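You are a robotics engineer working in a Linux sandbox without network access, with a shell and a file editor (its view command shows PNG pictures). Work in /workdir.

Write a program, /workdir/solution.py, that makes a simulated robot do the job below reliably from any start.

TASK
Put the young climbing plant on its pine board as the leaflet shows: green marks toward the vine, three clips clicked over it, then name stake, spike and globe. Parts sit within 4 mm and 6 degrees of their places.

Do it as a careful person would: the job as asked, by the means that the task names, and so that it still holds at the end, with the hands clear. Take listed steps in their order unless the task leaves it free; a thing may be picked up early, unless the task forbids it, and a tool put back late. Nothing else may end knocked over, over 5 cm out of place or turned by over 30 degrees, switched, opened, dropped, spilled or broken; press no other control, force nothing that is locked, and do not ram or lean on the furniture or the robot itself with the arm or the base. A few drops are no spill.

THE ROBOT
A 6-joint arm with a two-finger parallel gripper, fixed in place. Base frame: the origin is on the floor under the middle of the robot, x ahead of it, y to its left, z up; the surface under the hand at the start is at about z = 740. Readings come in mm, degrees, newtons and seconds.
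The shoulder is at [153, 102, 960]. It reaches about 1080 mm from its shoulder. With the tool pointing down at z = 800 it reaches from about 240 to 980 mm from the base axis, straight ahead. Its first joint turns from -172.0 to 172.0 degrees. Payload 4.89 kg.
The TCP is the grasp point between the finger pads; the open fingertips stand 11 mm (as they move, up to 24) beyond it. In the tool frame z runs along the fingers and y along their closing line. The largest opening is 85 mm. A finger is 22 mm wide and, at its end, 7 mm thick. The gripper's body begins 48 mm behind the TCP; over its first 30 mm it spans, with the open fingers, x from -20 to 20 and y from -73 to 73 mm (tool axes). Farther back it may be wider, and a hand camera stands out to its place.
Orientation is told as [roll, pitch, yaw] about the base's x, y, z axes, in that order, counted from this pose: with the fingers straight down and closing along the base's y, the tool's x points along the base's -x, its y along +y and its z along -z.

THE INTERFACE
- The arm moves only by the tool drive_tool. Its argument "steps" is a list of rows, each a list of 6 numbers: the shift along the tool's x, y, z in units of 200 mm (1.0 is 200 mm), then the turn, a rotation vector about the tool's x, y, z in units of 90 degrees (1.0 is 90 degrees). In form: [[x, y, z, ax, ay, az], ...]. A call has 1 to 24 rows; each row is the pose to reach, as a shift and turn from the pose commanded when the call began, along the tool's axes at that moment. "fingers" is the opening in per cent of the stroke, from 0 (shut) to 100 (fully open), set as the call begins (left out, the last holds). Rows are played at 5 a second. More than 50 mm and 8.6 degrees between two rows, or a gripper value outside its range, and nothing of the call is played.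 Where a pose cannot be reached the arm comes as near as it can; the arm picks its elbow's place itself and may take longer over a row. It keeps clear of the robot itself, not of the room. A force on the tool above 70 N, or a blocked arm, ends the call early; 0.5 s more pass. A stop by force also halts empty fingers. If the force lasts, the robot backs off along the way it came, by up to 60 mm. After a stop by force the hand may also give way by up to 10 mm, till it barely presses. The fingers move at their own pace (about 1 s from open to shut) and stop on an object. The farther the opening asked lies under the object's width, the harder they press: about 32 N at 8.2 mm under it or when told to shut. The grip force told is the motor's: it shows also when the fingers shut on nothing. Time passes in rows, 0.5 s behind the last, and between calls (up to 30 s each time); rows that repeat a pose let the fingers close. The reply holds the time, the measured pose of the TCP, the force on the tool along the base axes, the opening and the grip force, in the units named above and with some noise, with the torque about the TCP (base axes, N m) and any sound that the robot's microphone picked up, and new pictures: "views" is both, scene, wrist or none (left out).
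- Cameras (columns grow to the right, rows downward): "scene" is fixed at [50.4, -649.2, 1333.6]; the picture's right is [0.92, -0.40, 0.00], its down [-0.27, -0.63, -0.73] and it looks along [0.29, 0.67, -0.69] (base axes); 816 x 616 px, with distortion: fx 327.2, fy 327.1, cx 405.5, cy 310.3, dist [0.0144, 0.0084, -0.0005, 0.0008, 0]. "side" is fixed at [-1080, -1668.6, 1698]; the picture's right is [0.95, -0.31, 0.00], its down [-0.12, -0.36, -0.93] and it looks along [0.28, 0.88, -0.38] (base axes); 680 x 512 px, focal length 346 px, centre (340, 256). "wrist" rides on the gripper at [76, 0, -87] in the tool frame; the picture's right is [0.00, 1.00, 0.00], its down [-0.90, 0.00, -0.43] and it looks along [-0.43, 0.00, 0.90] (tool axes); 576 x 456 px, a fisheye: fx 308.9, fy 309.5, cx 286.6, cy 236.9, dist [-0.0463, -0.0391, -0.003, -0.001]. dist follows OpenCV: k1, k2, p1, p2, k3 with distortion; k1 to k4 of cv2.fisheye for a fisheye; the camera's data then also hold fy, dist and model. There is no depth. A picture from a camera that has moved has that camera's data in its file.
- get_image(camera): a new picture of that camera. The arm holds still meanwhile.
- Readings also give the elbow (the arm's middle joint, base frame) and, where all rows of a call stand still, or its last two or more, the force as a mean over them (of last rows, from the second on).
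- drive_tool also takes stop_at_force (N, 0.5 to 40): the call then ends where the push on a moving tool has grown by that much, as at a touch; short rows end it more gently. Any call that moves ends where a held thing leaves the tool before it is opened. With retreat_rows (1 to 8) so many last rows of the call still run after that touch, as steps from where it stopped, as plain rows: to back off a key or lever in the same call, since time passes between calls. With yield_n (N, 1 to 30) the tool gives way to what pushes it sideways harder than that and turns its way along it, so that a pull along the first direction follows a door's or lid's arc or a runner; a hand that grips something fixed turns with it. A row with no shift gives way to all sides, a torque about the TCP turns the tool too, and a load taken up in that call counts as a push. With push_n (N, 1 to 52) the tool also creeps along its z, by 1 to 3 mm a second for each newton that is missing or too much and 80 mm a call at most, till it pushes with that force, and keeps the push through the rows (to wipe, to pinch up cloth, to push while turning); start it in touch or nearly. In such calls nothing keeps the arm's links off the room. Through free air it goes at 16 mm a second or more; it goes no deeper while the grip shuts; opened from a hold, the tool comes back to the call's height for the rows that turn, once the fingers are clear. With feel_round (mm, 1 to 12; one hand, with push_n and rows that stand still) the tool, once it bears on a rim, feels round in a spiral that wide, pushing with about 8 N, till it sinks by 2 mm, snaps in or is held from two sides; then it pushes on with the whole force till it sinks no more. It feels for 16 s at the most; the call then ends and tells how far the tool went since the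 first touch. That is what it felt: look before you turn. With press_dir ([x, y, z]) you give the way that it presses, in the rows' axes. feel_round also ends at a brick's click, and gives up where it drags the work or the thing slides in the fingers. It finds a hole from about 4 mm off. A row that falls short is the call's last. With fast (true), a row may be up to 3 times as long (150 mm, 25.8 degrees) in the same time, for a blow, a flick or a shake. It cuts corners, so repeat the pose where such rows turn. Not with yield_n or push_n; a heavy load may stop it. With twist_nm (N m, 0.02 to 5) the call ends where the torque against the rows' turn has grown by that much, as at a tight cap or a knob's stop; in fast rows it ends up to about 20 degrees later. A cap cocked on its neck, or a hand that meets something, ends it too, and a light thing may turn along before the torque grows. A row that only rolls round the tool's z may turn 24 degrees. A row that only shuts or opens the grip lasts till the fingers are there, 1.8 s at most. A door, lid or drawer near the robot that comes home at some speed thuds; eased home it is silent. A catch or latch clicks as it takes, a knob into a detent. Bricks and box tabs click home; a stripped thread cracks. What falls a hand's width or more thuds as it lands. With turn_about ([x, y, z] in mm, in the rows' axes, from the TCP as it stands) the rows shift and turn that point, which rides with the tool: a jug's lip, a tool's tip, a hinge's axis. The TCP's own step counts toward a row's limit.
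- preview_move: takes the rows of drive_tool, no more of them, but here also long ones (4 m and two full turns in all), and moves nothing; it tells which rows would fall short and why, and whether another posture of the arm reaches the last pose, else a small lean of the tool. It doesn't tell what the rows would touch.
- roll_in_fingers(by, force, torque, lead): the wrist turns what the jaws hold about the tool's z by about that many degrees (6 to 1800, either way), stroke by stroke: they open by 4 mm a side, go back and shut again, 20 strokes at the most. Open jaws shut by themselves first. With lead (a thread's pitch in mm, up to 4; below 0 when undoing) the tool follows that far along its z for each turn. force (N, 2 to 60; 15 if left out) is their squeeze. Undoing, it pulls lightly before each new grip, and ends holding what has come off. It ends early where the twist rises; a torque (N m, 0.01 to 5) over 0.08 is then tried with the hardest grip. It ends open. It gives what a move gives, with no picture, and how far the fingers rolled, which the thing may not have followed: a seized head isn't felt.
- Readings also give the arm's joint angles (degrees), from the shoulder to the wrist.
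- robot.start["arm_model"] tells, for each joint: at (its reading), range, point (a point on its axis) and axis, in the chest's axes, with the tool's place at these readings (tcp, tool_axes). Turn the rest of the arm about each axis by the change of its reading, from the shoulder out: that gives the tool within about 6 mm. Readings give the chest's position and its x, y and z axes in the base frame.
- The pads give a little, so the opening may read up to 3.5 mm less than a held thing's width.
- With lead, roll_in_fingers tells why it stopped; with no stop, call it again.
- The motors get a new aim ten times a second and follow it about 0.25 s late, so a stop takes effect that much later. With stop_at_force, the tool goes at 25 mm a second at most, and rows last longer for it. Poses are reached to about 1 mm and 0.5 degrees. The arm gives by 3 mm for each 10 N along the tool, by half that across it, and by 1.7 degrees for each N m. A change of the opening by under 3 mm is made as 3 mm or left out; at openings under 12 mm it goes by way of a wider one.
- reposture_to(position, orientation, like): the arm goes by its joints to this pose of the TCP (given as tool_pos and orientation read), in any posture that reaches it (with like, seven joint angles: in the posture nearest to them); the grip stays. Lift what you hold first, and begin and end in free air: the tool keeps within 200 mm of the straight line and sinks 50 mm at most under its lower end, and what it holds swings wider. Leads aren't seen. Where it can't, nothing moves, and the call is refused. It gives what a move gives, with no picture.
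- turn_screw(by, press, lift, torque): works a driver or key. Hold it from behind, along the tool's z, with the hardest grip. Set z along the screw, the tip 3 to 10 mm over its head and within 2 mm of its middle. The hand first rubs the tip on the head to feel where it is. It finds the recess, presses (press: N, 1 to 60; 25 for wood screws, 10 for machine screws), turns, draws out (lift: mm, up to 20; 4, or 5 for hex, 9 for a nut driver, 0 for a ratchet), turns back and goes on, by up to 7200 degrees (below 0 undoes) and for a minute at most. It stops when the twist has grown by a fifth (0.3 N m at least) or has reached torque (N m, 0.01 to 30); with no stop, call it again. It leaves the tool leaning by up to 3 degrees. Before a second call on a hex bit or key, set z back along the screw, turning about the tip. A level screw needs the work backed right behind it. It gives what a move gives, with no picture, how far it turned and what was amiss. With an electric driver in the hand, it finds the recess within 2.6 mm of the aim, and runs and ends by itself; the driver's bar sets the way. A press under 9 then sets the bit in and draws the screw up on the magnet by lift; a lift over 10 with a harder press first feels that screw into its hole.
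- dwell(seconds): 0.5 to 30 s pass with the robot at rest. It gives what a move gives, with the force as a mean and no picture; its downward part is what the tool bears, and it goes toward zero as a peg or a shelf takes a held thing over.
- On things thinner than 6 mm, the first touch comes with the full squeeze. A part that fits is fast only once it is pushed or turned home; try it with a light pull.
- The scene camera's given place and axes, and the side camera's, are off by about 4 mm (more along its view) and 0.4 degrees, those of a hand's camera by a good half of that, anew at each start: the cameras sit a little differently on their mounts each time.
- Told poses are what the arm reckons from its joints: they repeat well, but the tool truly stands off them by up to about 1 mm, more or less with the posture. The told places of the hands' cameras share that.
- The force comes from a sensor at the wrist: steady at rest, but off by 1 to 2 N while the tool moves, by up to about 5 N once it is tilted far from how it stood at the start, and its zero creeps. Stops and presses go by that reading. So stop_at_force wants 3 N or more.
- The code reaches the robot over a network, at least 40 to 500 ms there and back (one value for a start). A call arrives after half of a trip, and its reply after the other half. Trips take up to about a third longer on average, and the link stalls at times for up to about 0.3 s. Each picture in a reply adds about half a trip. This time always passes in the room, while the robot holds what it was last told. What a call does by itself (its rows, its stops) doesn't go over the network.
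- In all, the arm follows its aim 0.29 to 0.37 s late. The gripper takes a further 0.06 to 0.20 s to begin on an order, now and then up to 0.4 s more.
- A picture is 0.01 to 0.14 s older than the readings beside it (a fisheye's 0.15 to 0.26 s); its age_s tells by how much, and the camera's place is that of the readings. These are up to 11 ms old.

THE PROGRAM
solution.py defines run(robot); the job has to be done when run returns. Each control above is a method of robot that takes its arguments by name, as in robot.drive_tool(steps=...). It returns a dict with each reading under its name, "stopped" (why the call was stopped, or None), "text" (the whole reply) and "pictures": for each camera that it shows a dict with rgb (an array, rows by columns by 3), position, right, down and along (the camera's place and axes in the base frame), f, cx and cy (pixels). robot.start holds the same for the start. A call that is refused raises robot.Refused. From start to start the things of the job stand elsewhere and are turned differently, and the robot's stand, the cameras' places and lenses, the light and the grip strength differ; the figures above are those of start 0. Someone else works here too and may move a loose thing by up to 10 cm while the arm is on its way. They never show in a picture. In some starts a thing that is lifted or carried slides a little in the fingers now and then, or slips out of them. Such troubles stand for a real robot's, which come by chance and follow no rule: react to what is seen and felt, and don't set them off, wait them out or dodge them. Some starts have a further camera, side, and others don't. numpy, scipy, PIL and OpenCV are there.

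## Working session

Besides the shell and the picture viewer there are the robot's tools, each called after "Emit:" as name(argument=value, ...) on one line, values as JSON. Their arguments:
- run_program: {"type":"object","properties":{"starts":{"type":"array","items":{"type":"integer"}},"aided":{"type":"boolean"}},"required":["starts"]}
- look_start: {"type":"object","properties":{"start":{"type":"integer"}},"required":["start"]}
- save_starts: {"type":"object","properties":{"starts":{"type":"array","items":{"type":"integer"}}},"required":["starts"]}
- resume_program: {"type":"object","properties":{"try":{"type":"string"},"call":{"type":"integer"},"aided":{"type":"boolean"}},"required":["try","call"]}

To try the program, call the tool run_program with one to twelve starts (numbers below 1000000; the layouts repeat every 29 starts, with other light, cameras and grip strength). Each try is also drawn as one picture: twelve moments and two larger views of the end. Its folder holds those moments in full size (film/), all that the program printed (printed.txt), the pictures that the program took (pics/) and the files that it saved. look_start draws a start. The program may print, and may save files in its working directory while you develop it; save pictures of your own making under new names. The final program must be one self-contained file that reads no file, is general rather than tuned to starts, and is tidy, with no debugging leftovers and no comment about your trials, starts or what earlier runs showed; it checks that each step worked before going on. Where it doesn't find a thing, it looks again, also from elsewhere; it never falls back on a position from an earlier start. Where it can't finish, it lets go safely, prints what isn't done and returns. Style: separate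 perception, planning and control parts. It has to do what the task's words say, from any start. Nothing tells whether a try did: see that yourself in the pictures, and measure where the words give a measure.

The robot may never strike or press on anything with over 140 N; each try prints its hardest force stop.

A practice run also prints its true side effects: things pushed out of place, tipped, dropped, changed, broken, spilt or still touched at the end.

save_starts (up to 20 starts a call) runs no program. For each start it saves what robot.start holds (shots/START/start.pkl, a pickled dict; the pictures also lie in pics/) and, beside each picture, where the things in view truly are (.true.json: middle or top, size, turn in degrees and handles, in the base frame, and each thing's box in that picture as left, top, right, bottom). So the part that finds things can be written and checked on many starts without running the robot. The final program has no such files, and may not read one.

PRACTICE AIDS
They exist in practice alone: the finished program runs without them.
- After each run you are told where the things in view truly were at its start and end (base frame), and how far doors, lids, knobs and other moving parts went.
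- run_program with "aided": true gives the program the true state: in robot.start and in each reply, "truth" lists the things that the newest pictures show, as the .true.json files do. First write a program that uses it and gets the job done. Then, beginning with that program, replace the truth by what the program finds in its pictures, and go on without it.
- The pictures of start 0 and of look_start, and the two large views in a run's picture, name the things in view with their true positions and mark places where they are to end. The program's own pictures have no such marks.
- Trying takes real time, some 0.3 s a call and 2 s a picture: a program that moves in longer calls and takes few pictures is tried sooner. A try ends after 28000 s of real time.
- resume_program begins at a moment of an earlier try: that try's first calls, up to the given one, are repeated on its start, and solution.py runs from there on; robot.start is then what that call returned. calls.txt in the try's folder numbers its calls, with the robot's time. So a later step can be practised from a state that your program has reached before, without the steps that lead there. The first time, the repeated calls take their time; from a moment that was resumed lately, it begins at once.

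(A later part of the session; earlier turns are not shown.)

```bash
cd /workdir && cat src/36_volume.py src/37_scene.py
```

```text
# What a part looks like in any pose: a material, and points well inside the stretches that show it.
CORES = {
    "board": [("pale", mirrored([(0, 9, level) for level in range(12, 400, 20) if np.abs(np.subtract(NOTCHES, level)).min() > 10])),
              ("plastic", [(-6, side, notch) for notch in NOTCHES for side in (-6, 0, 6)])],
    "plant": [("dark", turned([(14, 12), (17, 30), (17, 45)], 4)),
              ("green", np.vstack([spaced(VINE[1:], 25.0)] + [line[[3, 5, 8]] * 0.7 + 0.3 * leaf_lines(leaf)[0][[3, 5, 8]]
                                                              for leaf in LEAVES for line in leaf_lines(leaf)[1:]]))],
    "clip": [("plastic", extruded(mirrored([(-19, 4, 0), (-11, 4, 0), (-5, 9, 0), (2, 14.5, 0), (11, 15, 0), (19, 15, 0)])[:, :2], -5, 5))],
    "stake": [("pale", mirrored([(0, 20, 85), (0, 20, 63), (0, 7, 85), (0, 7, 63)] + [(0, 3, z) for z in (50, 35, 20, 6)]))],
    "spike": [("red", turned([(1, 4), (4, 20), (7, 40), (12, 60), (12, 75)], 4))],
    "globe": [("blue", turned([(3, 4), (3, 20), (3, 38), (12, 57), (19, 72), (12, 87)], 4))],
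}
# The materials of known things that may be mistaken for a material.
LOOKALIKES = {"pale": ("print", "pale", "wall"), "dark": ("soil", "hole"), "red": ("print", "wood"), "blue": (),
              "green": ("green",), "plastic": ("green", "leaf")}
# Turns that leave a part's outline almost as it was.
FLIPS = {"board": [Pose((0, 0, 200), turn) @ Pose((0, 0, -200)) for turn in (rot_x(180), rot_y(180), rot_z(180))]}


class Volume:
    """A box of space, carved from several views into the spots that may hold a material."""

    def __init__(self, views, frame, low, high, things):
        self.views, self.frame, self.low, self.things = views, frame, np.array(low, float), things
        self.step = max(2.5, (np.prod(high - self.low) / 1.5e6) ** (1 / 3))
        axes = [np.arange(a, b + self.step, self.step, dtype=np.float32) for a, b in zip(low, high)]
        self.size = np.array([len(axis) for axis in axes])
        self.spots = np.stack(np.meshgrid(*axes, indexing="ij"), axis=-1).reshape(self.size[0], -1, 3)

    def carve(self, material):
        """The spots that at least two views show in a material and no view, or one of many, shows otherwise."""
        seen, shown = np.zeros((2,) + self.spots.shape[:2], np.uint8)
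        for view in self.views:
            eye = self.frame.inverse() @ view.pose
            local = (self.spots - eye.p.astype(np.float32)) @ eye.R.astype(np.float32)
            pixels = view.pixels(local)
            scale = view.focal[0] / np.median(np.linalg.norm(local[::8, ::8], axis=-1))
            fine, broad = (np.ones((2 * round(0.5 * size * scale) + 1,) * 2) for size in (self.step, 90))
            likeness = MATERIALS[material](*view.shade(view.rgb)).astype(np.float32)
            background = cv2.morphologyEx(cv2.blur(likeness, (7, 7)), cv2.MORPH_OPEN, broad)
            likeness = cv2.dilate((likeness - background) / (1.01 - background), fine)
            visible = np.linalg.norm(local, axis=-1) < view.read(view.free_depth(self.things, LOOKALIKES[material]), pixels)
            seen += visible
            shown += visible & (view.read(likeness, pixels) > 0.45)
        return ((shown >= 2) & (shown >= seen - (seen > 3)) & (self.spots[..., 2] > ground(self.spots) - self.step)).reshape(self.size)

    def guesses(self, kind, count):
        """Poses of a part that fit into the carved spots, with their scores, best first."""
        random = np.random.default_rng(0)
        solids = [self.carve(material) for material, _ in CORES[kind]]
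        if not any(solid.any() for solid in solids):
            return []
        fields = [ndimage.distance_transform_edt(~solid, self.step).astype(np.float32) if solid.any() else None for solid in solids]
        centre, reach = np.mean(CORES[kind][0][1], axis=0), SHAPES[kind].reach

        def costs(places, turns, cap):
            total = 0.0
            for field, (_, points) in zip(fields, CORES[kind]):
                if field is not None:
                    spots = places[:, None] + np.einsum("nij,kj->nki", turns, np.subtract(points, centre))
                    gaps = ndimage.map_coordinates(field, np.moveaxis(spots - self.low, -1, 0) / self.step, order=1, cval=cap)
                    total = total + np.minimum(gaps, cap).mean(axis=1) / cap / len(fields)
            return total

        seeds = [(random.choice(self.spots.reshape(-1, 3)[solid.ravel()], 25000), random.choice(np.subtract(points, centre), 25000))
                 for solid, (_, points) in zip(solids, CORES[kind]) if solid.any()]
        spots, anchors = map(np.vstack, zip(*seeds))
        turns = Rotation.random(len(spots), random).as_matrix()
        places = spots - np.einsum("nij,nj->ni", turns, anchors)
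        for swing, keep in ((15, 1500), (12, 700), (9, 400), (7, 300), (5, 200), (4, 150), (3, 100), (2, 100)):
            cap = max(2.5 * self.step, reach * swing / 40)
            kept = np.argsort(costs(places, turns, cap))[:keep]
            places, turns = places[kept], turns[kept]
            least = costs(places, turns, cap)
            for _ in range(10):
                other_places = places + random.normal(size=places.shape) * max(reach * swing / 250, 0.7)
                other_turns = Rotation.from_rotvec(random.normal(size=places.shape) * swing * 0.6, degrees=True).as_matrix() @ turns
                other = costs(other_places, other_turns, cap)
                better = other < least
                places[better], turns[better], least[better] = other_places[better], other_turns[better], other[better]
        options = []
        for k in np.argsort(least):
            pose = self.frame @ Pose(places[k], turns[k]) @ Pose(-centre)
            if len(options) < count and all(np.any(np.greater(pose.gap_to(other), (8, 12))) for _, other in options):
                options.append((1 - least[k], pose))
        return options + [(score, pose @ flip) for score, pose in options[:2] for flip in FLIPS.get(kind, [])]


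# ======================================================================================
# Perception: what is believed of the parts
# ======================================================================================

# The share of a part's edges that a picture has to show.
CONVINCING = {"pot": 0.55, "board": 0.5, "plant": 0.45, "clip": 0.55, "stake": 0.55, "spike": 0.55, "globe": 0.55}
FAINT = 0.38
# The share from which on a close look leaves no doubt.
CLEAR = {"pot": 0.0, "board": 0.8, "plant": 0.68, "clip": 0.8, "stake": 0.7, "spike": 0.75, "globe": 0.75}
# How far the filled pot, and each part in it, may stray along and about its own axes.
PLAY = {"pot": (0.4, 0.4, 0.4, 0.02, 0.02, 0.3),
        "board": (0.8, 0.8, 0.4, 0.8, 0.8, 0.6), "plant": (1.0, 1.0, 2.0, 1.0, 0.3, 4.0), "clip": (2.5, 1.0, 1.0, 2, 2, 3),
        "stake": (0.5, 0.5, 0.3, 0.7, 1.0, 2.0), "spike": (0.4, 0.4, 0.8, 0.7, 0.7, 0.01), "globe": (0.6, 0.6, 1.0, 1.5, 1.5, 0.01)}


def convincing(name, sighting):
    """Whether the newest view of a sighting bears it out."""
    return sighting.counts[-1] >= 12 and sighting.shares[-1] >= CONVINCING[kind_of(name)]


def unspun(pose):
    """The pose of a round part without the turn about its own axis, which can't be seen."""
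    yaw = bearing(pose.R[:, 2])
    return Pose(pose.p, rot_z(yaw) @ rot_y(pose.tilt) @ rot_z(-yaw if pose.tilt < 30 else 0))


def tab_drop(view, clip, least, most):
    """How far the end face of a clip's tab is seen below its place."""
    drops, merit = np.arange(least, most, 0.1), 1.0
    for edge in (7, -7):
        points = np.stack(np.broadcast_arrays(-21.0, np.linspace(-3.5, 3.5, 8)[:, None], edge - drops), axis=-1)
        above, below = (view.read(view.rgb, view.project(clip(points + side * Z))).mean(axis=0) + 14 for side in (0.3, -0.3))
        merit = merit * np.linalg.norm(np.log(above / below), axis=1)
    return drops[np.argmax(merit)]


class Scene:
    """The believed poses of the mat and the parts, and of the part in the hand."""

    def __init__(self):
        self.mat, self.leaflet = None, None
        self.poses, self.shares = {}, {}
        self.potted = []
        self.held, self.hold = None, None
        self.by_tab, self.level_hold = False, None

    @property
    def loose(self):
        return {name: pose for name, pose in self.poses.items() if name not in self.potted}

    def screens(self, *names):
        """The things that may hide the named parts."""
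        things = [(SHAPES[kind_of(other)], pose) for other, pose in self.poses.items() if other not in names]
        return things + [(SHAPES[name], pose) for name, pose in (("holders", self.mat), ("leaflet", self.leaflet)) if pose]

    def in_sight(self, name, eye, target):
        return not any(shape.hides(pose.local(eye), pose.local([target]))[0] for shape, pose in self.screens(name))

    def centre(self, name):
        return self.poses[name](SHAPES[kind_of(name)].centre)

    def landmark(self, name):
        """The point of a part that is best looked at."""
        return self.poses[name]({"pot": (0, 0, SOIL), "plant": (15, 0, 70)}.get(name, SHAPES[kind_of(name)].centre))

    def place(self, name, pose):
        """Notes a part's pose; it takes along what has been put into it."""
        for other in [other for other in self.potted if parent_of(other) == name]:
            self.place(other, pose @ self.poses[name].inverse() @ self.poses[other])
        if name in CLIPS and pose.tilt > 90:
            pose = pose @ Pose(R=rot_x(180))
        self.poses[name] = unspun(pose) if name in ROUND else pose

    def accept(self, name, sighting):
        self.place(name, sighting.pose)
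        self.shares[name] = sighting.share

    def is_usual(self, name, pose):
        """Whether a pose is one of those in which a part usually rests."""
        local = self.mat.inverse() @ pose
        if name == "stake" and local.gap_to(STAKE_IN_HOLDER)[0] < 8:
            return True
        return any(abs(local.p[2] - ground(local.p) - rest.p[2]) < 2.5 and abs(local.tilt - rest.tilt) < 4
                   for rest, _, _ in RESTS[kind_of(name)])

    def is_plain(self, name):
        """Whether a part is in the pot, or was last seen clearly and resting as usual."""
        return name in self.potted or self.shares[name] >= CLEAR[kind_of(name)] and self.is_usual(name, self.poses[name])

    def swap(self, one, other):
        for known in (self.poses, self.shares):
            known[one], known[other] = known[other], known[one]

    def lifted(self, name, hold, by_tab):
        self.held, self.hold = name, hold
        self.by_tab, self.level_hold = by_tab, None
        self.forget(name)

    def released(self, pose, potted=False):
        """Notes where the held part was let go; None where that is unknown."""
        if pose is not None:
            self.place(self.held, pose)
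        self.potted += [self.held] * potted
        self.held, self.hold = None, None

    def forget(self, name):
        del self.poses[name]
        self.potted = [other for other in self.potted if other != name]

    def fit_mat(self, views, slack):
        freedom = (15, 15, 0.01, 0.01, 0.01, 2)
        self.mat = fit_shape(SHAPES["mat"], views, self.mat, freedom, self.screens(), slack).pose

    def fit_holders(self, view, near):
        """Corrects the mat's place by the holders that a close view shows near a point."""
        others = [screen for screen in self.screens() if screen[0] is not SHAPES["holders"]]
        sighting = fit_shape(SHAPES["holders"], [view], self.mat, (4, 4, 0.01, 0.01, 0.01, 0.2), others, 5.0, Pose(near))
        if sighting.count >= 12 and sighting.share > 0.5:
            self.mat = sighting.pose

    def fit(self, name, views, guess, freedom, slack=4.0, frame=None):
        return fit_shape(SHAPES[kind_of(name)], views, guess, freedom, self.screens(name), slack, frame)

    def fit_resting(self, name, views, guess, slack=5.0):
        """Fits a part that rests on the bench, level if that explains the views, else at any slant."""
        kind = kind_of(name)
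        pivot = Pose(guess.p if guess.tilt < 30 else guess(SHAPES[kind].centre))
        beside = (np.abs(self.mat.local(pivot.p)[:2]) - MAT_HALF).max()
        lying = self._lying_like(kind, guess)
        if lying:
            best = self.fit(name, views, lying, (8, 8, 0.1, 0.2, 0.2, 8), slack, Pose(lying(SHAPES[kind].centre)))
        elif guess.tilt > 30 or kind == "stake":
            best = self.fit(name, views, guess, (6, 6, 1.0, 3, 3, 8), slack, pivot)
        else:
            height = MAT_TOP - MAT_THICK * (beside > 0) + RESTS[kind][0][0].p[2]
            level = Pose.upright(*guess.p[:2], height, guess.yaw)
            if name == "pot" and self.potted:
                return self.fit_filled_pot(views, level, slack)
            best = self.fit(name, views, level, (8, 8, 0.4, 0.1, 0.1, 8), slack, Pose(level.p))
        odd = kind == "clip" and beside > -25 or not self.is_usual(name, guess)
        if name != "pot" and (odd or best.share < (0.65 if len(views) == 1 else CLEAR[kind])):
            for start in (guess, best.pose):
                other = self.fit(name, views, start, (8, 8, 4, 10, 10, 8), slack, pivot)
                best = other if other.share > best.share + (0.02 if odd else 0.1) else best
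        return best

    def _lying_like(self, kind, pose):
        """The way in which a small part lies plainly on the mat or the bench, where that is close to a pose."""
        middle = self.mat.local(pose(SHAPES[kind].centre))
        height = ground(middle)
        for rest, _, _ in RESTS[kind] if kind in ("stake",) + ROUND and height in (0, -MAT_THICK) else ():
            lying = Pose((0, 0, height), rot_z(bearing(pose.R[:, 2]) - self.mat.yaw)) @ rest
            error = middle - lying(SHAPES[kind].centre)
            if rest.tilt > 30 and abs(error[2]) < 7 and np.abs(np.abs(pose.R[2]) - np.abs(rest.R[2])).max() < 0.2:
                return self.mat @ lying.shifted(error * (1, 1, 0))
        return None

    def fit_filled_pot(self, views, guess, slack):
        """Fits the pot together with what stands in it."""
        within = {name: self.poses["pot"].inverse() @ self.poses[name] for name in ["pot"] + self.potted}
        pieces = [(material, pose(corners)) for name, pose in within.items() for material, corners in PIECES[kind_of(name)]]
        return fit_shape(Shape(pieces), views, guess, (8, 8, 0.1, 0.02, 0.02, 8), self.screens(*within), slack)

    def track(self, name, views, slack=5.0):
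        """Refits a part near its believed pose. False where the newest view doesn't show it there."""
        guess = self.poses[name]
        if name in self.potted:
            guess = guess if name == "plant" else seat_of(name, self.poses)
            sighting = self.fit(name, views, guess, PLAY[kind_of(name)], slack)
        elif name == "pot" and self.potted:
            steady = Pose.upright(*guess.p[:2], MAT_TOP, guess.yaw)
            sighting = self.fit(name, views, steady, PLAY["pot"], min(slack, 3.0))
            if sighting.share < 0.75:
                moved = self.fit(name, views, self.fit_resting(name, views, guess, 7.0).pose, PLAY["pot"], 2.0)
                sighting = moved if moved.count > 60 and moved.share > sighting.share + 0.1 else sighting
        else:
            sighting = self.fit_resting(name, views, guess, slack)
        if not convincing(name, sighting):
            sighting = None if name in self.potted else self._second_opinion(name, views[-1], sighting)
        if sighting:
            self.accept(name, sighting)
        return sighting is not None

    def _second_opinion(self, name, view, sighting):
        """Upholds a doubtful sighting where the newest view alone agrees with it or, as in glare, shows nothing better."""
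        if sighting.counts[-1] < 12:
            return None
        rival = self.fit(name, [view], sighting.pose, (10, 10, 0.5, 0.5, 0.5, 10), 10.0, Pose(sighting.pose.p))
        if convincing(name, rival) and np.all(np.less(rival.pose.gap_to(sighting.pose), (3, 4))):
            return rival
        return sighting if sighting.shares[-1] > max(FAINT, rival.share - 0.15) else None

    def find(self, name, views, near=None, bar=0.0):
        """Searches the whole bench, or the surroundings of a point, for a part that rests as usual; its share has to beat `bar`."""
        kind = kind_of(name)
        chart = Chart(views, self.mat, *self._area(name, near), 2.5, self.screens(name))
        guesses = [(score, guess) for score, guess in chart.guesses(kind, 8 if kind in ("clip", "stake") else 3) if score > 0.25]
        if kind == "stake":
            guesses.insert(0, (0.6, self.mat @ STAKE_IN_HOLDER))
        if name == "pot" and self.potted:
            guesses += [(score, Pose(guess.p, self.poses["pot"].R @ rot_z(turn)))
                        for score, guess in guesses for turn in (0, 10, -10, 22, -22)]
        return self._choose(name, guesses, lambda guess: self.fit_resting(name, views, guess, 7.0), max(bar, CONVINCING[kind] + 0.1))

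    def find_fallen(self, name, views, near=None, bar=0.0):
        """Searches for a part that may lie in any way and on anything; its share has to beat `bar`."""
        kind = kind_of(name)
        middle, half = self._area(name, near)
        top = 420 if near is not None or kind in ("board", "plant") else 160
        volume = Volume(views, self.mat, np.append(middle - half, -MAT_THICK), np.append(middle + half, top), self.screens(name))

        def fit(guess):
            return self.fit(name, views, guess, np.full(6, 8.0), 7.0, Pose(guess(SHAPES[kind].centre)))

        return self._choose(name, volume.guesses(kind, 8), fit, max(bar, 0.6), enough=2.0)

    def refind(self, name, views, places, share=0.0):
        """The pose near some places (None: anywhere) that explains the views best, upright or fallen, unless `share` is better."""
        ways = (self.find, self.find_fallen) if name != "pot" and len(views) > 1 else (self.find,)
        for near, find in itertools.product(places, ways):
            if share < CLEAR[kind_of(name)] + 0.05 and find(name, views, near, share + 0.04):
                share = self.shares[name]
        return share > 0

    def _area(self, name, near):
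        """The middle and the half sides of the area to be searched, in the mat's frame."""
        if near is None:
            return np.array([20, 0]), np.array([260, 560])
        return self.mat.local(near)[:2], np.full(2, 140 + SHAPES[kind_of(name)].reach)

    def _choose(self, name, guesses, fit, bar, enough=1.5):
        """Accepts the best of the fitted guesses that shows enough of its edges, above the bench and at a free place."""
        best, found = 0.0, None
        for score, guess in guesses:
            if best < min(enough, score + 1) and not self._taken(name, guess):
                sighting = fit(guess)
                points = self.mat.local(sighting.pose(BLOBS[kind_of(name)].points))
                sunk = points[np.all(np.abs(points[:, :2]) < np.add(MAT_HALF, 30), axis=1), 2].min(initial=0) < -MAT_THICK - 6
                if (sighting.count >= 15 and sighting.share >= bar and score + sighting.share > best
                        and not sunk and not self._taken(name, sighting.pose)):
                    best, found = score + sighting.share, sighting
        if found:
            self.accept(name, found)
        return found is not None

    def _taken(self, name, pose):
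        """Whether the leaflet or another part is already known to be there."""
        centre = pose(SHAPES[kind_of(name)].centre)
        if self.leaflet and self.leaflet.local(centre)[0] > -5 and abs(self.leaflet.local(centre)[1]) < 235:
            return True
        return any(np.linalg.norm(self.centre(other) - centre) < 18 for other in self.poses if other != name)

    def follow(self, view, but=None):
        """Looks for the small loose parts that are no longer where this view should show them."""
        for name in [name for name in self.loose if name != but and name in CLIPS + ROUND]:
            matches = Matches(view, SHAPES[kind_of(name)], self.poses[name], self.screens(name), 3)
            near = np.linalg.norm(self.centre(name) - view.pose.p) < 400
            if near and matches.count >= 30 and matches.share() < 0.3 and not self.track(name, [view]):
                self.find(name, [view], self.centre(name), bar=0.8)

    def weigh(self, view):
        """Refits the part in the hand, which may have slid."""
        self.hold = self._drooped_hold(view) if self.by_tab else self._fitted_hold(view)
        view.screens.append((SHAPES[kind_of(self.held)], view.tool @ self.hold))

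    def _drooped_hold(self, view):
        """A clip that is held by its tab comes up level; after that it can only droop, round a line behind the tab."""
        if self.level_hold is None:
            self.level_hold = self.hold @ Pose(-tab_drop(view, view.tool @ self.hold, -1.0, 1.0) * Z)
        drop = max(tab_drop(view, view.tool @ self.level_hold, -1.0, 5.0) - 0.1, 0.0)
        return self.level_hold @ Pose(-1.85 * drop * Z, rot_y(3.0 * drop))

    def _fitted_hold(self, view):
        shape, guess = SHAPES[kind_of(self.held)], view.tool @ self.hold
        frame = view.tool @ Pose((0, 0, 14))

        def merit(sighting):
            slide = sighting.pose(guess.local(frame.p)) - frame.p
            return sighting.share - 0.03 * flat(slide) - 0.012 * abs(slide[2]) - 0.005 * sighting.pose.gap_to(guess)[1]

        best = fit_shape(shape, [view], guess, np.ones(6), slack=0.0)
        near = fit_shape(shape, [view], guess, (1.0, 0.3, 1.0, 0.7, 1.0, 0.7), slack=2.5, frame=frame)
        best = near if near.share > best.share + (-0.02 if self.held == "globe" else 0.04) else best
        if best.share < 0.75:
            starts = [frame.nudged((0, 0, 0, 0, tilt, 0)) @ frame.inverse() @ guess for tilt in (0, -8, 8)]
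            slid = max((fit_shape(shape, [view], start, (reach, 0.6, reach, 2, 12, 2), slack=9.0, frame=frame)
                        for start in starts for reach in (2.5, 8)), key=merit)
            best = slid if merit(slid) > merit(best) + 0.08 else best
        return view.tool.inverse() @ best.pose if convincing(self.held, best) else self.hold
```

```bash
cd /workdir && cat src/40_arm.py src/45_world.py src/60_control.py
```

```text
# ======================================================================================
# Planning: the arm's kinematics and the hand's shape
# ======================================================================================

class Kinematics:
    """Closed-form kinematics of the arm in its elbow-up posture."""

    UPPER, FORE, SIDE, WRIST, TOOL = 425.0, 392.1, 134.0, 100.0, 242.1
    LOW = np.array([-160.0, -80.0, 9.0, -55.0, 10.0, -170.0])
    HIGH = np.array([160.0, 100.0, 161.0, 268.0, 162.0, 170.0])
    RADII = np.array([85.0, 65.0, 50.0, 46.0, 46.0, 45.0])

    def __init__(self, start):
        self.hub = np.array(start["chest position"], float) + start["arm_model"]["point"][0]

    def joints(self, pose, give=0.0):
        """The joint angles for a pose of the TCP, or None where it is out of reach even with the limits widened by `give`."""
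        along = pose.R[:, 2]
        wrist = pose.p - self.TOOL * along - self.hub
        if flat(wrist) < self.SIDE + 40 - give:
            return None
        q1 = bearing(wrist) - math.degrees(math.asin(self.SIDE / flat(wrist)))
        out, left = heading(q1), heading(q1 + 90)
        q5 = math.degrees(math.acos(np.clip(along @ left, -1, 1)))
        pitch = math.atan2(-(along @ out), -along[2])
        r = wrist @ out - self.WRIST * math.cos(pitch)
        h = wrist[2] + self.WRIST * math.sin(pitch)
        cosine = (r * r + h * h - self.UPPER ** 2 - self.FORE ** 2) / (2 * self.UPPER * self.FORE)
        if abs(cosine) > 1 + give / 1000:
            return None
        cosine = min(cosine, 1.0)
        q3 = math.acos(cosine)
        q2 = math.atan2(r, h) - math.atan2(self.FORE * math.sin(q3), self.UPPER + self.FORE * cosine)
        pivot = out * math.cos(pitch) - Z * math.sin(pitch)
        q6 = math.atan2(pose.R[:, 1] @ pivot, -(pose.R[:, 0] @ pivot))
        q = np.array([q1, math.degrees(q2), math.degrees(q3), math.degrees(q2 + q3 - pitch), q5, math.degrees(q6)])
        return q if np.all(q >= self.LOW - give) and np.all(q <= self.HIGH + give) else None

    def _chain(self, q):
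        out, left = heading(q[0]), heading(q[0] + 90)
        q2, q3, q4, q5 = np.radians(q[1:5])
        elbow = self.hub + self.UPPER * (out * math.sin(q2) + Z * math.cos(q2))
        fore = elbow + self.FORE * (out * math.sin(q2 + q3) + Z * math.cos(q2 + q3))
        pitch = q2 + q3 - q4
        pivot = out * math.cos(pitch) - Z * math.sin(pitch)
        along = -math.sin(q5) * (out * math.sin(pitch) + Z * math.cos(pitch)) + math.cos(q5) * left
        return left, elbow, fore, pivot, along, fore + self.SIDE * left + self.WRIST * pivot

    def pose(self, q):
        _, _, _, pivot, along, wrist = self._chain(q)
        side = pivot[[1, 2, 0]] * along[[2, 0, 1]] - pivot[[2, 0, 1]] * along[[1, 2, 0]]
        return Pose(wrist + self.TOOL * along, np.array([-pivot, side, along]).T @ rot_z(q[5]))

    def links(self, q):
        """Capsules round the links: base, upper arm, forearm and the three of the wrist."""
        left, elbow, fore, pivot, along, wrist = self._chain(q)
        knuckle = fore + self.SIDE * left
        return Capsules([(self.hub - 260 * Z, self.hub + 20 * Z), (self.hub + 138 * left, elbow + 138 * left),
                         (elbow + 7 * left, fore + 7 * left), (fore - 15 * left, knuckle),
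                         (knuckle - 25 * pivot, wrist), (wrist - 25 * along, wrist + 75 * along)], self.RADII)


class Capsules:
    """Line segments, each with a radius."""

    def __init__(self, ends, radii):
        self.ends, self.radii = np.array(ends), radii
        self.starts, self.runs = self.ends[:, 0], self.ends[:, 1] - self.ends[:, 0]
        self.squares = np.sum(self.runs ** 2, axis=1)

    def gaps(self, points):
        """How far each point lies outside each capsule."""
        along = points @ self.runs.T - np.sum(self.starts * self.runs, axis=1)
        share = np.minimum(np.maximum(along / self.squares, 0), 1)
        direct = np.sum(points ** 2, axis=1)[:, None] - 2 * points @ self.starts.T + np.sum(self.starts ** 2, axis=1)
        return np.sqrt(np.abs(direct - share * (2 * along - share * self.squares))) - self.radii


class Prism:
    """A convex outline in a plane of the tool frame, drawn out to both sides of that plane."""

    def __init__(self, outline, across, half):
        outline = cv2.convexHull(np.array(outline, np.float32))[:, 0].astype(float)
        plane = [axis for axis in range(3) if axis != across]
        edges = np.roll(outline, -1, axis=0) - outline
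        normals = unit(np.column_stack([edges[:, 1], -edges[:, 0]]))
        self.normals = np.zeros((len(outline), 3))
        self.normals[:, plane] = normals
        self.offsets = np.sum(normals * outline, axis=1)
        self.across, self.half = across, half
        self.corners = np.zeros((2, len(outline), 3))
        self.corners[:, :, plane] = outline
        self.corners[:, :, across] = [[-half], [half]]
        self.corners = self.corners.reshape(-1, 3)


def round_bar(a, b, radius):
    """The outline of a flat link with round ends."""
    turn = np.radians(np.arange(0, 360, 45) + 22.5)
    ring = 1.04 * radius * np.column_stack([np.cos(turn), np.sin(turn)])
    return np.vstack([ring + a, ring + b])


class Hand:
    """The gripper and its camera as convex pieces in the tool frame, for one opening."""

    _known = {}

    def __init__(self, opening):
        half = opening / 2
        swing = math.asin((half - 5.7) / 57.5)
        self.tip = self.tip_at(opening)
        knuckle = np.array([half + 7.5, self.tip - 44.5])
        outer = knuckle + (18.0, -6.5)
        drive = math.radians(39.8 - 7.4) - swing
        crank = np.array([30.6 + 31.8 * math.cos(drive), -83.5 + 31.8 * math.sin(drive)])
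        pad = [(half, self.tip), (half + 8, self.tip), (half + 14, self.tip - 7),
               (half + 14, self.tip - 38), (half, self.tip - 38)]
        finger = [(np.vstack([round_bar(knuckle, outer, 6.5), [(half + 8, self.tip - 16), (half + 14, self.tip - 16)]]), 13.5),
                  (round_bar(knuckle, (13.2, -77.5), 6.5), 19.5),
                  (round_bar(outer, crank, 7.0), 13.5),
                  (round_bar(crank, (30.6, -83.5), 7.0), 9.0)]
        self.pads = [Prism(np.array(pad) * (side, 1), 0, 11.0) for side in (-1, 1)]
        self.rest = [Prism(outline * (side, 1), 0, width) for outline, width in finger for side in (-1, 1)]
        self.rest += [Prism([(-20, -50), (20, -50), (43, -78), (43, -100), (-43, -100), (-43, -78)], 0, 20.0),
                      Prism([(-20, -72), (20, -72), (38, -100), (38, -150), (-38, -150), (-38, -100)], 1, 27.0),
                      Prism([(-20, -72), (20, -72), (38, -100), (38, -150), (-38, -150), (-38, -100)], 0, 27.0),
                      Prism([(-57, -79), (-28, -79), (-28, -126), (-57, -126)], 1, 20.0),
                      Prism([(64, -95), (89, -81), (100, -104), (75, -118)], 1, 16.0),
                      Prism([(36, -117), (72, -101), (76, -111), (36, -128)], 1, 7.0)]
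        self.camera = self.rest[-2]
        pieces = self.pads + self.rest
        self.normals = np.vstack([piece.normals for piece in pieces])
        self.offsets = np.concatenate([piece.offsets for piece in pieces])
        self.first = np.cumsum([0] + [len(piece.offsets) for piece in pieces[:-1]])
        self.across, self.halves = [piece.across for piece in pieces], np.array([piece.half for piece in pieces])
        self.pad_corners = np.vstack([piece.corners for piece in self.pads])
        self.corners = np.vstack([piece.corners for piece in pieces])
        self.tips = skin([piece.corners for piece in self.pads], 5.0)
        self.in_view = [piece.corners for piece in self.pads + self.rest[:-2]]

    def shape(self):
        return Shape(coloured("hand", self.in_view))

    @staticmethod
    def tip_at(opening):
        """How far the fingertips stand beyond the TCP."""
        return -33.2 + math.sqrt(57.5 ** 2 - (opening / 2 - 5.7) ** 2)

    @classmethod
    def at(cls, opening):
        key = int(round(np.clip(opening, 0, 85)))
        if key not in cls._known:
            cls._known[key] = cls(key)
        return cls._known[key]

    def distance(self, points):
        """How far points lie outside the hand, never overrated."""
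        beside = np.maximum.reduceat(self.normals @ points.T - self.offsets[:, None], self.first)
        above = np.abs(points.T[self.across]) - self.halves[:, None]
        return np.where((beside > 0) & (above > 0), np.sqrt(beside ** 2 + above ** 2), np.maximum(beside, above)).min(axis=0)


# ======================================================================================
# Planning: obstacles and paths
# ======================================================================================

STAND = (Blob(box_points((-95, -215, 780), (135, 120, 780), 25.0), 22.0)
         .joined(Blob(spaced([(-88, -177, 800), (-88, -177, 1540)], 25.0), 32.0))
         .joined(Blob(box_points((-60, -230, 1530), (20, -150, 1530), 40.0), 70.0)))
BLIND_FLOOR = 1110.0
UNSEEN_FLOORS = {"plant": BLIND_FLOOR, "board": BLIND_FLOOR, "pot": 890.0, "globe": 855.0, "spike": 840.0}


class Planner:
    """Knows the obstacles, measures the room round the arm and finds paths."""

    FAR = 60.0

    def __init__(self, kinematics):
        self.kin = kinematics
        self.things = {"stand": STAND}
        self.floor = BLIND_FLOOR
        self.mat, self.leaflet = None, None
        self.load = None
        self.random = np.random.default_rng(0)

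    def learn(self, scene):
        """Takes its obstacles and its load from the scene; keeps high while a tall part is unaccounted for."""
        self.mat, self.leaflet = scene.mat, scene.leaflet
        self.things = {name: BLOBS[kind_of(name)].placed(pose) for name, pose in scene.poses.items()}
        self.things["stand"] = STAND
        if scene.mat is not None:
            self.things.update({f"holder {k}": blob.placed(scene.mat) for k, blob in enumerate(HOLDER_BLOBS)})
        self.load = scene.held and BLOBS[kind_of(scene.held)].placed(scene.hold)
        known = set(scene.poses) | {scene.held}
        self.floor = max([MAT_TOP] + [floor for name, floor in UNSEEN_FLOORS.items() if name not in known])

    def supposing(self, load=None, **things):
        """A planner with another load, and with things added or, where given as None, taken away."""
        other = copy.copy(self)
        other.load = load
        other.things = {name: blob for name, blob in {**self.things, **things}.items() if blob is not None}
        return other

    def room(self, pose, opening, ignore=(), q=None, plenty=FAR):
        """The least gap, up to `plenty`, between arm, hand or load and the rest; hand and load may touch what is ignored."""
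        q = self.kin.joints(pose) if q is None else q
        if q is None:
            return -math.inf
        hand, links = Hand.at(opening), self.kin.links(q)
        corners = pose(hand.corners)
        load = self.load and self.load.placed(pose)
        least = min(self._room_from_self(links, corners, load, plenty),
                    (links.ends[2:, :, 2].min(axis=1) - links.radii[2:]).min() - self.floor,
                    self._room_from_back(links.ends[2:].reshape(-1, 3)) - 50,
                    self._room_from_back(np.vstack([corners, load.points]) if load else corners))
        if "floor" not in ignore:
            lowest = np.vstack([pose(hand.tips), load.points]) if load else pose(hand.tips)
            least = min(least, corners[len(hand.pad_corners):, 2].min() - self.floor, self._height(lowest))
            if "pot" in self.things and "pot" not in ignore:
                x, y, z = self.things["pot"].frame.local(lowest).T
                least = min(least, z[np.hypot(x, y) < POT_RADIUS - 12].min(initial=math.inf) - SOIL)
        middle = pose((15, 0, -70))
        centres = np.array([thing.centre for thing in self.things.values()])
        reaches = np.array([thing.reach for thing in self.things.values()])
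        from_arm = links.gaps(centres)[:, 1:].min(axis=1) - reaches
        from_hand = np.linalg.norm(centres - middle, axis=1) - reaches - 115
        from_load = np.linalg.norm(centres - load.centre, axis=1) - reaches - load.reach if load else reaches + self.FAR
        for (name, thing), *bounds in zip(self.things.items(), from_arm, from_hand, from_load):
            if bounds[0] < least:
                least = thing.least(lambda points: links.gaps(points)[:, 1:].min(axis=1), least)
            if bounds[1] < least and name not in ignore:
                least = thing.least(lambda points: hand.distance(pose.local(points)), least)
            if bounds[2] < least and name not in ignore:
                least = load.least(thing.distance, least)
        return least

    def _height(self, points):
        """How far the lowest of some points is above the mat, or above the bench beside it."""
        if self.floor > MAT_TOP or points[:, 2].min() > MAT_TOP + self.FAR:
            return points[:, 2].min() - self.floor
        local = self.mat.local(points)
        return (local[:, 2] + np.clip((np.abs(local[:, :2]) - MAT_HALF).max(axis=1) - 2, 0, MAT_THICK)).min()

    def _room_from_back(self, points):
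        """The gap to the leaflet, which may stand anywhere behind the mat till it is seen, and to the wall and its shelf."""
        if self.mat is None:
            return math.inf
        depth, side, height = (self.leaflet or self.mat @ Pose((185, 0, -MAT_THICK))).local(points).T
        leaflet = np.max([0.58 * height - 0.81 * depth - 3, height - 285, np.abs(side) - (235 if self.leaflet else math.inf)], axis=0)
        depth, _, height = self.mat.local(points).T
        return min(leaflet.min(), np.maximum(250 - depth, 700 - height).min(), 410 - depth.max())

    @staticmethod
    def _room_from_self(links, corners, load, plenty):
        """The gap from hand, wrist and load to the base and the long links."""
        gaps = [links.gaps(corners)[:, :3].min(), links.gaps(links.ends[4:].reshape(-1, 3))[:, :2].min() - 46]
        if load:
            gaps.append(load.least(lambda points: links.gaps(points)[:, :5].min(axis=1), plenty))
        return min(min(gaps) + 10, plenty)

    def room_along(self, poses, opening, ignore=(), enough=-math.inf):
        """The least room on straight lines through the poses; gives up once it is under `enough`."""
        least = self.FAR
        for a, b in zip(poses, poses[1:]):
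            for pose in [a] + a.steps_to(b, 6):
                least = self.room(pose, opening, ignore, plenty=least)
                if least < enough:
                    return least
        return least

    def path(self, start, goal, opening, margin=22.0):
        """Poses from start to goal that keep clear of everything, each with its room, or None."""
        qa, qb = self.kin.joints(start, give=20), self.kin.joints(goal)
        if qa is None or qb is None:
            return None
        ends = [(start, self.room(start, opening, q=qa)), (goal, self.room(goal, opening))]

        def clear(q):
            pose = self.kin.pose(q)
            wanted = min([margin] + [0.8 * room - 1 + 0.1 * np.linalg.norm(pose.p - end.p) for end, room in ends])
            return pose.R[2, 2] < 0.3 and self.room(pose, opening, q=q, plenty=wanted) >= wanted

        def free(a, b):
            count = self._steps(a, b, 14.0)
            order = sorted(range(1, count + 1), key=lambda k: -(k & -k))
            return all(clear(a + (b - a) * k / count) for k in order)

        corners = [qa, qb] if free(qa, qb) else self._detour(qa, qb, clear, free)
        if corners is None:
            return None
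        dense = []
        for a, b in zip(corners, corners[1:]):
            count = self._steps(a, b, 5.0)
            dense += [a + (b - a) * k / count for k in range(1, count + 1)]
        return self._paced(start, dense, opening)

    def _steps(self, a, b, length):
        sweep = np.abs(b - a) @ (13.0, 12.0, 9.0, 5.0, 4.5, 2.0)
        shift, turn = self.kin.pose(a).gap_to(self.kin.pose(b))
        return max(1, math.ceil(max(0.35 * sweep, shift + 2.5 * turn) / length))

    def _detour(self, qa, qb, clear, free):
        """Grows a tree from each end till they meet, then cuts corners."""
        trees = [[(qa, None)], [(qb, None)]]
        weights = np.array([3.0, 3.0, 2.0, 1.0, 1.0, 0.5])

        def trace(tree, index):
            return [] if index is None else trace(tree, tree[index][1]) + [tree[index][0]]

        for attempt in range(1500):
            spread = np.array([12.0, 14.0, 16.0, 20.0, 20.0, 20.0]) * (0.4 + attempt / 250)
            side = attempt % 2
            share = self.random.random() ** 2
            q = qa + (qb - qa) * (1 - share if side else share) + spread * self.random.normal(size=6)
            if np.any(q < self.kin.LOW) or np.any(q > self.kin.HIGH) or not clear(q):
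                continue
            links = []
            for tree in trees:
                nearest = sorted(range(len(tree)), key=lambda k: np.linalg.norm((tree[k][0] - q) * weights))
                links.append(next((k for k in nearest[:2] if free(tree[k][0], q)), None))
            if None not in links:
                corners = trace(trees[0], links[0]) + [q] + trace(trees[1], links[1])[::-1]
                return self._shortened(corners, free)
            for tree, link in zip(trees, links):
                if link is not None:
                    tree.append((q, link))
        return None

    @staticmethod
    def _shortened(corners, free):
        for _ in range(3):
            k = 1
            while k < len(corners) - 1:
                before, after = corners[k - 1], corners[k + 1]
                pulled = 0.6 * corners[k] + 0.2 * (before + after)
                if free(before, after):
                    del corners[k]
                    continue
                if free(before, pulled) and free(pulled, after):
                    corners[k] = pulled
                k += 1
        return corners

    def _paced(self, start, dense, opening):
        """Thins a dense path out to rows: long ones in the open, short ones near things."""
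        rows, last, previous, pace = [], start, None, 1.0
        for k, q in enumerate(dense):
            pose = self.kin.pose(q)
            if k % 3 == 0:
                pace = max(self.room(pose, opening, q=q, plenty=45) / 45, 0.3)
            shift, turn = last.gap_to(pose)
            if previous is not None and (shift > 45 * pace or turn > 8 * pace):
                rows.append(previous)
                last = previous
            previous = pose
        return rows + [previous]


# ======================================================================================
# Control: moving the arm and the fingers
# ======================================================================================

class Trouble(Exception):
    """A step did not work out."""


class Dropped(Trouble):
    """What the fingers held has left them."""


class Moved(Trouble):
    """The pot is no longer where it was."""


class Arm:
    """Drives the robot by poses in the base frame and keeps its latest readings."""

    def __init__(self, robot):
        self.robot = robot
        self.reply = robot.start
        self.aim = self.pose
        self.trail = []
        self.sounds = []
        self.empty_under = None

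    @property
    def pose(self):
        turn = Rotation.from_euler("xyz", self.reply["orientation"], degrees=True).as_matrix()
        return Pose(self.reply["tool_pos"], turn @ TOOL_DOWN)

    @property
    def opening(self):
        return float(self.reply["grip_width"])

    def _note(self, reply):
        self.reply = {**self.reply, **reply}
        self.sounds += [line[6:].strip() for line in reply["text"].splitlines() if line.startswith("heard:")]

    def has_heard(self, word, since):
        return any(word in sound for sound in self.sounds[since:])

    def _check_grip(self):
        if self.empty_under is not None and self.opening < self.empty_under:
            self.empty_under = None
            raise Dropped("it slipped out of the fingers")

    def picture(self, camera="wrist"):
        self._note(self.robot.get_image(camera=camera))
        self._check_grip()
        return self.reply["pictures"][camera]

    def play(self, poses, step=49.0, **options):
        """Plays poses as rows of at most `step`. False where the call was stopped or fell short."""
        poses = [row for a, b in zip([self.aim] + poses, poses) for row in a.steps_to(b, step)]
        for first in range(0, len(poses), 24):
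            part = [self.aim] + poses[first:first + 24]
            rows = [np.r_[self.aim.local(pose.p) / 200, vec_of(self.aim.R.T @ pose.R) / 90].tolist() for pose in part[1:]]
            try:
                self._note(self.robot.drive_tool(steps=rows, **options))
            except self.robot.Refused as refusal:
                raise Trouble(f"a move was refused: {refusal}") from refusal
            gaps = np.array([self.pose.gap_to(pose) for pose in part])
            arrived = not self.reply["stopped"] and np.all(gaps[-1] < (8, 4))
            self.aim = part[-1] if arrived else self.pose
            self.trail += part[:np.argmin(gaps @ (1, 3))]
            self._check_grip()
            if not arrived:
                return False
        return True

    def line(self, goal, step=20.0, **options):
        """A straight move in rows of at most `step`."""
        return self.play([goal, goal], step, **options)

    def settle(self, goal, step=15.0):
        """A straight move through free air that ends with the readings on the goal."""
        for _ in range(3):
            if not self.line(goal, step):
                raise Trouble("the arm was held up")
            self.aim = self.pose
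            shift, turn = self.aim.gap_to(goal)
            if shift < 0.35 and turn < 0.2:
                break

    def retrace(self, is_clear):
        """Goes back the way it came, up to the first pose that is clear."""
        way = [self.aim]
        while self.trail and len(way) < 40 and not is_clear(way[-1]):
            way.append(self.trail.pop())
        rest = list(self.trail)
        self.play(way[1:], 12)
        self.trail = rest

    def grip(self, opening):
        self.play([self.aim] * 4, fingers=float(np.clip(opening / 0.85, 0, 100)))
        return self.opening

    def watch_grip(self, asked, narrowest):
        """From now on, fingers that close under the load's narrowest width, or as far as was asked of them, have lost it."""
        self.empty_under = max(min(self.opening - 3, narrowest), asked + 0.8)

    def release(self, opening):
        self.empty_under = None
        self.grip(opening)
```

```bash
cd /workdir && cat runs/063_start100/printed.txt | cut -c1-220 | tail -90; cat dev/mklog.py dev/mk.sh dev/lg.sh
```

```text
[257 604s] track clip 3 ok 0.91/74 e[ 0.5  2.6 -2.4] y-0.6 t89/90 sits<seat
[257 604s] SITS clip 3 True [1.4 2.3]
[258 612s]  move travel<click<fit_clip F [-1.6  2.4  4. ] w 64.0 g 0.0 p [806.9, -189.3, 1316.5] 
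[260 616s] track pot ok 0.92/67 e[-0.7 -1.4  0.2] y0.4 t0/0 sight_seat<click
[260 616s] track board ok 0.86/138 e[ 0.5 -1.7 -0.3] y-0.4 t89/90 sight_seat<click
[260 616s] track clip 3 ok 0.88/112 e[ 2.  -2.9 -0.8] y0.4 t86/90 click<fit_clip
[264 624s]  move line<squeeze<click F [-1.3  1.9  3.6] w 64.0 g 0.0 p [806.6, -108.6, 1065.3] 
[265 626s]  move grip<squeeze<click F [-1.3  2.4  4.2] w 53.6 g 6.0 p [806.6, -108.5, 1065.4] 
[266 633s]  move grip<squeeze<click F [-1.1  2.3  3.8] w 52.4 g 12.6 p [807.0, -108.1, 1066.2]  heard: snap
[267 635s]  move grip<squeeze<click F [-1.1  1.5  3. ] w 64.0 g 0.1 p [807.0, -108.1, 1066.2] 
[268 638s] ===== stake cpu 90
[271 648s] track spike ok 0.98/152 e[-2.8 -1.4 -0.1] y0.0 t0/0 follow<look_at
[271 648s] track stake ok 0.85/144 e[-1.3 -1.3 -1.5] y2.1 t5/6 look_closely<locate
[273 652s] track spike ok 0.96/135 e[-2.  -2.8 -0.7] y0.0 t0/0 follow<look_at
[273 652s] track stake ok 1.0/147 e[-0.9 -1.5 -1.1] y1.7 t6/6 look_closely<locate
[273 652s] PICK stake s28 tilt 0 room 14
[274 658s]  move grip<travel<pick F [-0.7  1.1  0.4] w 23.6 g 0.1 p [875.1, -477.7, 862.5] 
[276 663s] track spike ok 0.98/150 e[-2.   0.2 -0.3] y0.0 t0/0 follow<pick
[276 663s] track stake ok 0.93/99 e[-0.6 -1.3 -1.6] y0.2 t5/6 pick<pick
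[280 670s]  move line<pick<pick F [-0.5  0.3  1.5] w 23.6 g 0.1 p [893.7, -432.8, 841.7] 
[281 673s]  move grip<pick<pick F [0.3 1.5 1.2] w 2.4 g 26.9 p [894.3, -432.7, 840.9] 
[283 676s] weigh stake 0.86/108 e[-1.1  0.  -1.7] y0.2 t5/5 d [ 0.  0.  0.  0. -0. -0.] pick<pick
[285 681s] weigh stake 1.0/109 e[-1.5  0.1 -0.7] y-24.3 t59/59 d [ 0.  0.  0.  0.  0. -0.] put_down<set_aside
[289 688s]  move line<put_down<set_aside F [-0.7  2.   1.2] w 2.4 g 26.9 p [758.8, -336.1, 801.8] 
[290 690s]  move grip<release<put_down F [-0.7  2.   1.1] w 15.9 g 0.0 p [758.8, -336.1, 801.8] 
[293 697s] track stake ok 0.98/156 e[-0.9 -0.2  2. ] y2.1 t94/90 look_closely<locate
[295 703s] track stake ok 0.87/170 e[-0.7 -0.7 -0.3] y68.7 t90/90 look_closely<locate
[295 703s] PICK stake 9 tilt 0 room 50
[296 707s]  move grip<travel<pick F [-0.7  0.6  0.5] w 54.0 g 0.2 p [725.7, -316.3, 830.3] 
[298 711s] track stake ok 0.98/172 e[-0.5 -0.5 -0.2] y44.4 t90/90 pick<pick
[302 719s]  move line<pick<pick F [-1.3  0.3  2.3] w 54.0 g 0.0 p [765.1, -328.6, 771.4] 
[303 722s]  move grip<pick<pick F [1.9 0.2 5. ] w 46.0 g 16.6 p [766.2, -328.7, 772.8] 
[304 724s]  move line<pick<pick F [ 0.  -0.4 -0.3] w 46.0 g 16.0 p [765.4, -328.0, 830.8] 
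[305 724s] weigh stake 0.93/229 e[-0.3 -1.3 -1.2] y14.5 t92/90 d [-0.1 -0.3  0.2 -0.2  1.9  0.1] pick<pick
[307 731s] weigh stake 0.79/229 e[-0.3 -0.1 -0.3] y-0.2 t42/40 d [-0.1 -0.3  0.2 -0.2  1.9  0.1] look_at<look_closely
[307 731s] track pot ok 0.93/147 e[-0.2 -1.  -0.4] y0.4 t0/0 look_closely<locate
[309 734s] weigh stake 0.88/227 e[ 0.4 -0.7 -0.7] y-0.7 t41/40 d [-0.  -0.2 -0.7  0.   1.1 -0.1] look_at<look_closely
[309 734s] track pot ok 0.74/123 e[-0.1 -0.6 -0.5] y0.4 t0/0 look_closely<locate
[311 741s] weigh stake 0.63/229 e[0.2 0.1 0.9] y-0.9 t1/1 d [-0.1 -0.3  0.2 -0.1  2.  -0.5] insert<seat
[318 752s] weigh stake 0.73/227 e[ 0.2 -0.   1.1] y-1.2 t0/2 d [-0.1 -0.3  0.2 -0.1  2.  -0.5] insert<seat
[322 759s]  move line<insert<seat F [-0.5  2.7  1.1] w 46.0 g 16.2 p [749.1, -178.4, 915.5] 
[323 761s]  move line<insert<seat F [-0.4  2.7  1.3] w 46.0 g 16.0 p [748.9, -181.3, 900.6] 
[324 763s]  move line<insert<seat F [-0.4  4.1  1. ] w 46.0 g 16.3 p [748.4, -181.0, 890.4] stopped in row 6: the force on the tool changed by as much as was aske
[325 765s]  move grip<release<insert F [-0.8  3.2  1.1] w 52.8 g 0.1 p [748.4, -181.1, 890.4] 
[327 767s] track pot NO 0.59/220 e[-0.1 -0.6 -0.5] y0.4 t0/0 sits<seat
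[327 767s] track stake ok 0.78/92 e[-0.2 -0.8 -0.9] y1.5 t3/6 sits<seat
[327 767s] SITS stake True [0.6 3. ]
[327 767s] ===== spike cpu 105
[328 774s]  move travel<look_at<look_closely F [-0.3 -0.3  0.5] w 85.2 g 0.1 p [842.3, -413.4, 886.9] 
[329 774s] track spike ok 0.96/124 e[-3.3 -1.1 -0.1] y0.0 t0/0 look_closely<locate
[329 774s] PICK spike 0 tilt 0 room 54
[330 778s]  move grip<travel<pick F [-0.2 -0.2  0.6] w 48.4 g 0.1 p [842.2, -413.3, 886.9] 
[332 781s] track spike ok 0.77/145 e[-1.7 -0.6 -1.9] y0.0 t0/0 pick<pick
[336 789s]  move line<pick<pick F [-1.4  1.5  2.8] w 48.4 g 0.1 p [863.7, -399.6, 831.3] 
[337 791s]  move grip<pick<pick F [-1.2  1.5  2.5] w 29.1 g 15.8 p [863.7, -399.6, 831.3] 
[339 793s] weigh spike 0.99/173 e[-1.8 -0.2 -1.8] y0.0 t1/0 d [ 0.2 -0.2 -0.3 -0.2 -1.4  0.4] pick<pick
[341 800s] weigh spike 0.96/174 e[ 0.  -1.8 -1.1] y0.0 t0/2 d [ 0.2 -0.2 -0.3 -0.2 -1.4  0.4] insert<seat
[341 800s] track pot ok 0.79/129 e[ 0.1 -0.3 -0.2] y0.6 t0/0 sight_seat<insert
[348 810s] weigh spike 0.97/176 e[-1.1 -1.2 -1. ] y0.0 t0/2 d [ 0.2 -0.2 -0.3 -0.2 -1.4  0.4] insert<seat
[348 810s] track pot ok 0.81/145 e[-0.   0.1  0.2] y0.4 t0/0 sight_seat<insert
[352 817s]  move line<insert<seat F [-0.9  1.6  0.9] w 29.1 g 16.2 p [841.6, -173.2, 928.3] 
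[353 819s]  move line<insert<seat F [-0.6  1.7  0.8] w 29.1 g 16.3 p [841.3, -173.1, 901.5] 
[354 821s]  move grip<release<insert F [-0.7  1.6  1.1] w 37.6 g 0.1 p [841.3, -173.1, 901.5] 
[356 824s] track pot ok 0.6/115 e[ 0.   0.1 -0.7] y0.5 t0/0 sits<seat
[356 824s] track spike ok 0.93/56 e[-0.9 -1.7 -1.3] y0.0 t1/0 sits<seat
[356 824s] SITS spike True [0.2 0.9]
[356 824s] ===== globe cpu 110
[358 829s] track globe ok 0.81/156 e[-2.6 -1.1 -0.7] y0.0 t0/0 look_closely<locate
[358 829s] PICK globe 2 tilt 0 room 22
[359 832s]  move grip<travel<pick F [-1.2  0.9  1.3] w 66.0 g 0.1 p [995.6, -277.7, 893.3] 
[361 835s] track globe ok 0.85/178 e[-0.9 -1.2 -1.7] y0.0 t0/0 pick<pick
[365 842s]  move line<pick<pick F [-1.9  2.1  2.3] w 66.0 g 0.1 p [1048.1, -273.4, 826.0] 
[366 844s]  move grip<pick<pick F [-1.5  2.1  2.6] w 47.6 g 11.4 p [1048.0, -273.5, 826.1] 
[368 847s] weigh globe 0.73/254 e[ 0.  -1.1 -1.8] y0.0 t1/0 d [ 0.5 -0.3  0.3 -0.2  0.6 -0.1] pick<pick
[370 851s] weigh globe 0.86/254 e[-0.1 -0.7 -1.1] y0.0 t2/0 d [-0.8  0.4  0.5  0.3  2.1  0.1] insert<seat
[370 851s] track pot ok 0.71/99 e[-0.1  0.2 -0.6] y1.0 t0/0 sight_seat<insert
[370 851s] track spike ok 0.91/44 e[-0.7 -1.2 -1.4] y0.0 t1/0 sight_seat<insert
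[376 861s] weigh globe 0.79/254 e[ 0.3 -0.3 -1.2] y0.0 t12/14 d [-0.8  0.4  0.5  0.3  2.1  0.1] insert<seat
[376 861s] track pot ok 0.8/95 e[ 0.2  0.8 -0.2] y0.9 t0/0 sight_seat<insert
[376 861s] track spike ok 1.0/62 e[-0.5 -1.4 -1.2] y0.0 t1/0 sight_seat<insert
[380 868s]  move line<insert<seat F [-1.6  2.9  1. ] w 47.6 g 11.8 p [835.7, -185.3, 948.0] 
[381 870s]  move line<insert<seat F [-1.3  2.   0.2] w 47.6 g 11.4 p [841.3, -174.4, 945.3] 
[382 873s]  move line<insert<seat F [-0.9  2.1  1.6] w 47.6 g 11.5 p [841.6, -174.5, 921.1] stopped in row 9: the force on the tool changed by as much as was aske
[383 875s]  move grip<release<insert F [-1.   2.   1.2] w 56.8 g 0.1 p [841.6, -174.5, 921.1] 
[385 877s] track pot ok 0.74/98 e[ 0.1  0.8 -0.5] y0.9 t0/0 sits<seat
[385 877s] track spike ok 0.93/44 e[-0.8 -1.2 -1.3] y0.0 t1/0 sits<seat
[385 877s] track globe ok 0.87/112 e[-0.2  0.1 -1.3] y0.0 t2/0 sits<seat
[385 877s] SITS globe True [0.6 1.9]
[386 884s] END cpu 116
                                                                                                                                                                                                                            
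# mklog.py [run folder, step] [-x experiment]: solution.py with logging, optionally set to resume at a step
import sys,pickle,base64,glob
A=sys.argv[1:]; extra=''
if '-x' in A: i=A.index('-x'); extra=open(f'/workdir/dev/{A[i+1]}.py').read()+'\n'+'\n'.join(A[i+2:])+'\n'; A=A[:i]
s=''.join(open(f).read() for f in sorted(glob.glob('/workdir/src/*.py')))
open('/workdir/dev/full.py','w').write(s)
s+=open('/workdir/dev/log.py').read()
if A:
    m=pickle.load(open(f'/workdir/runs/{A[0]}/meta.pkl','rb')); k=A[1]
    st=m[int(k)]['state'] if k.isdigit() else m['step '+k]; print('resume at call',st['calls'])
    s+=f'STATE={base64.b64encode(pickle.dumps(st))!r}\n'
open('/workdir/solution.py','w').write(s+extra)
#!/bin/bash
# mk.sh [experiment]: dev/lib.py and solution.py from src/
cd /workdir; cat $(ls src/[0-8]*.py) dev/devlib.py > dev/lib.py
if [ -n "$1" ]; then cat dev/lib.py dev/$1.py > solution.py; else cat src/*.py > solution.py; fi
#!/bin/bash
# lg.sh RUN [from to]: the log without the routine lines
python3 - "$@" <<'P'
import sys,glob,re
for d in sorted(glob.glob(f'/workdir/runs/{sys.argv[1]}'+('' if 'start' in sys.argv[1] else '*'))):
    print('##',d.split('/')[-1]); lo,hi=(int(sys.argv[2]),int(sys.argv[3])) if len(sys.argv)>3 else (None,None)
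    for l in open(d+'/printed.txt'):
        l=l.rstrip(); m=re.match(r'\[(\d+) ',l)
        if lo is not None:
            if m: k=int(m.group(1))
            if lo<=k<=hi: print(l[:150])
            continue
        e=re.search(r'e\[([^\]]*)\] y(-?[\d.]+)',l); big=e and (max(abs(float(x)) for x in e.group(1).split())>(3.2 if 'plant' not in l else 5) or abs(float(e.group(2)))>3)
        odd=' move ' in l and (('heard' in l and 'snap' not in l) or ('stopped' in l and 'insert' not in l))
        if not m or big or odd or re.search(r' NO |FAILED|SITS.*False|END|PICK .* s\d',l): print(l[:150])
P
```

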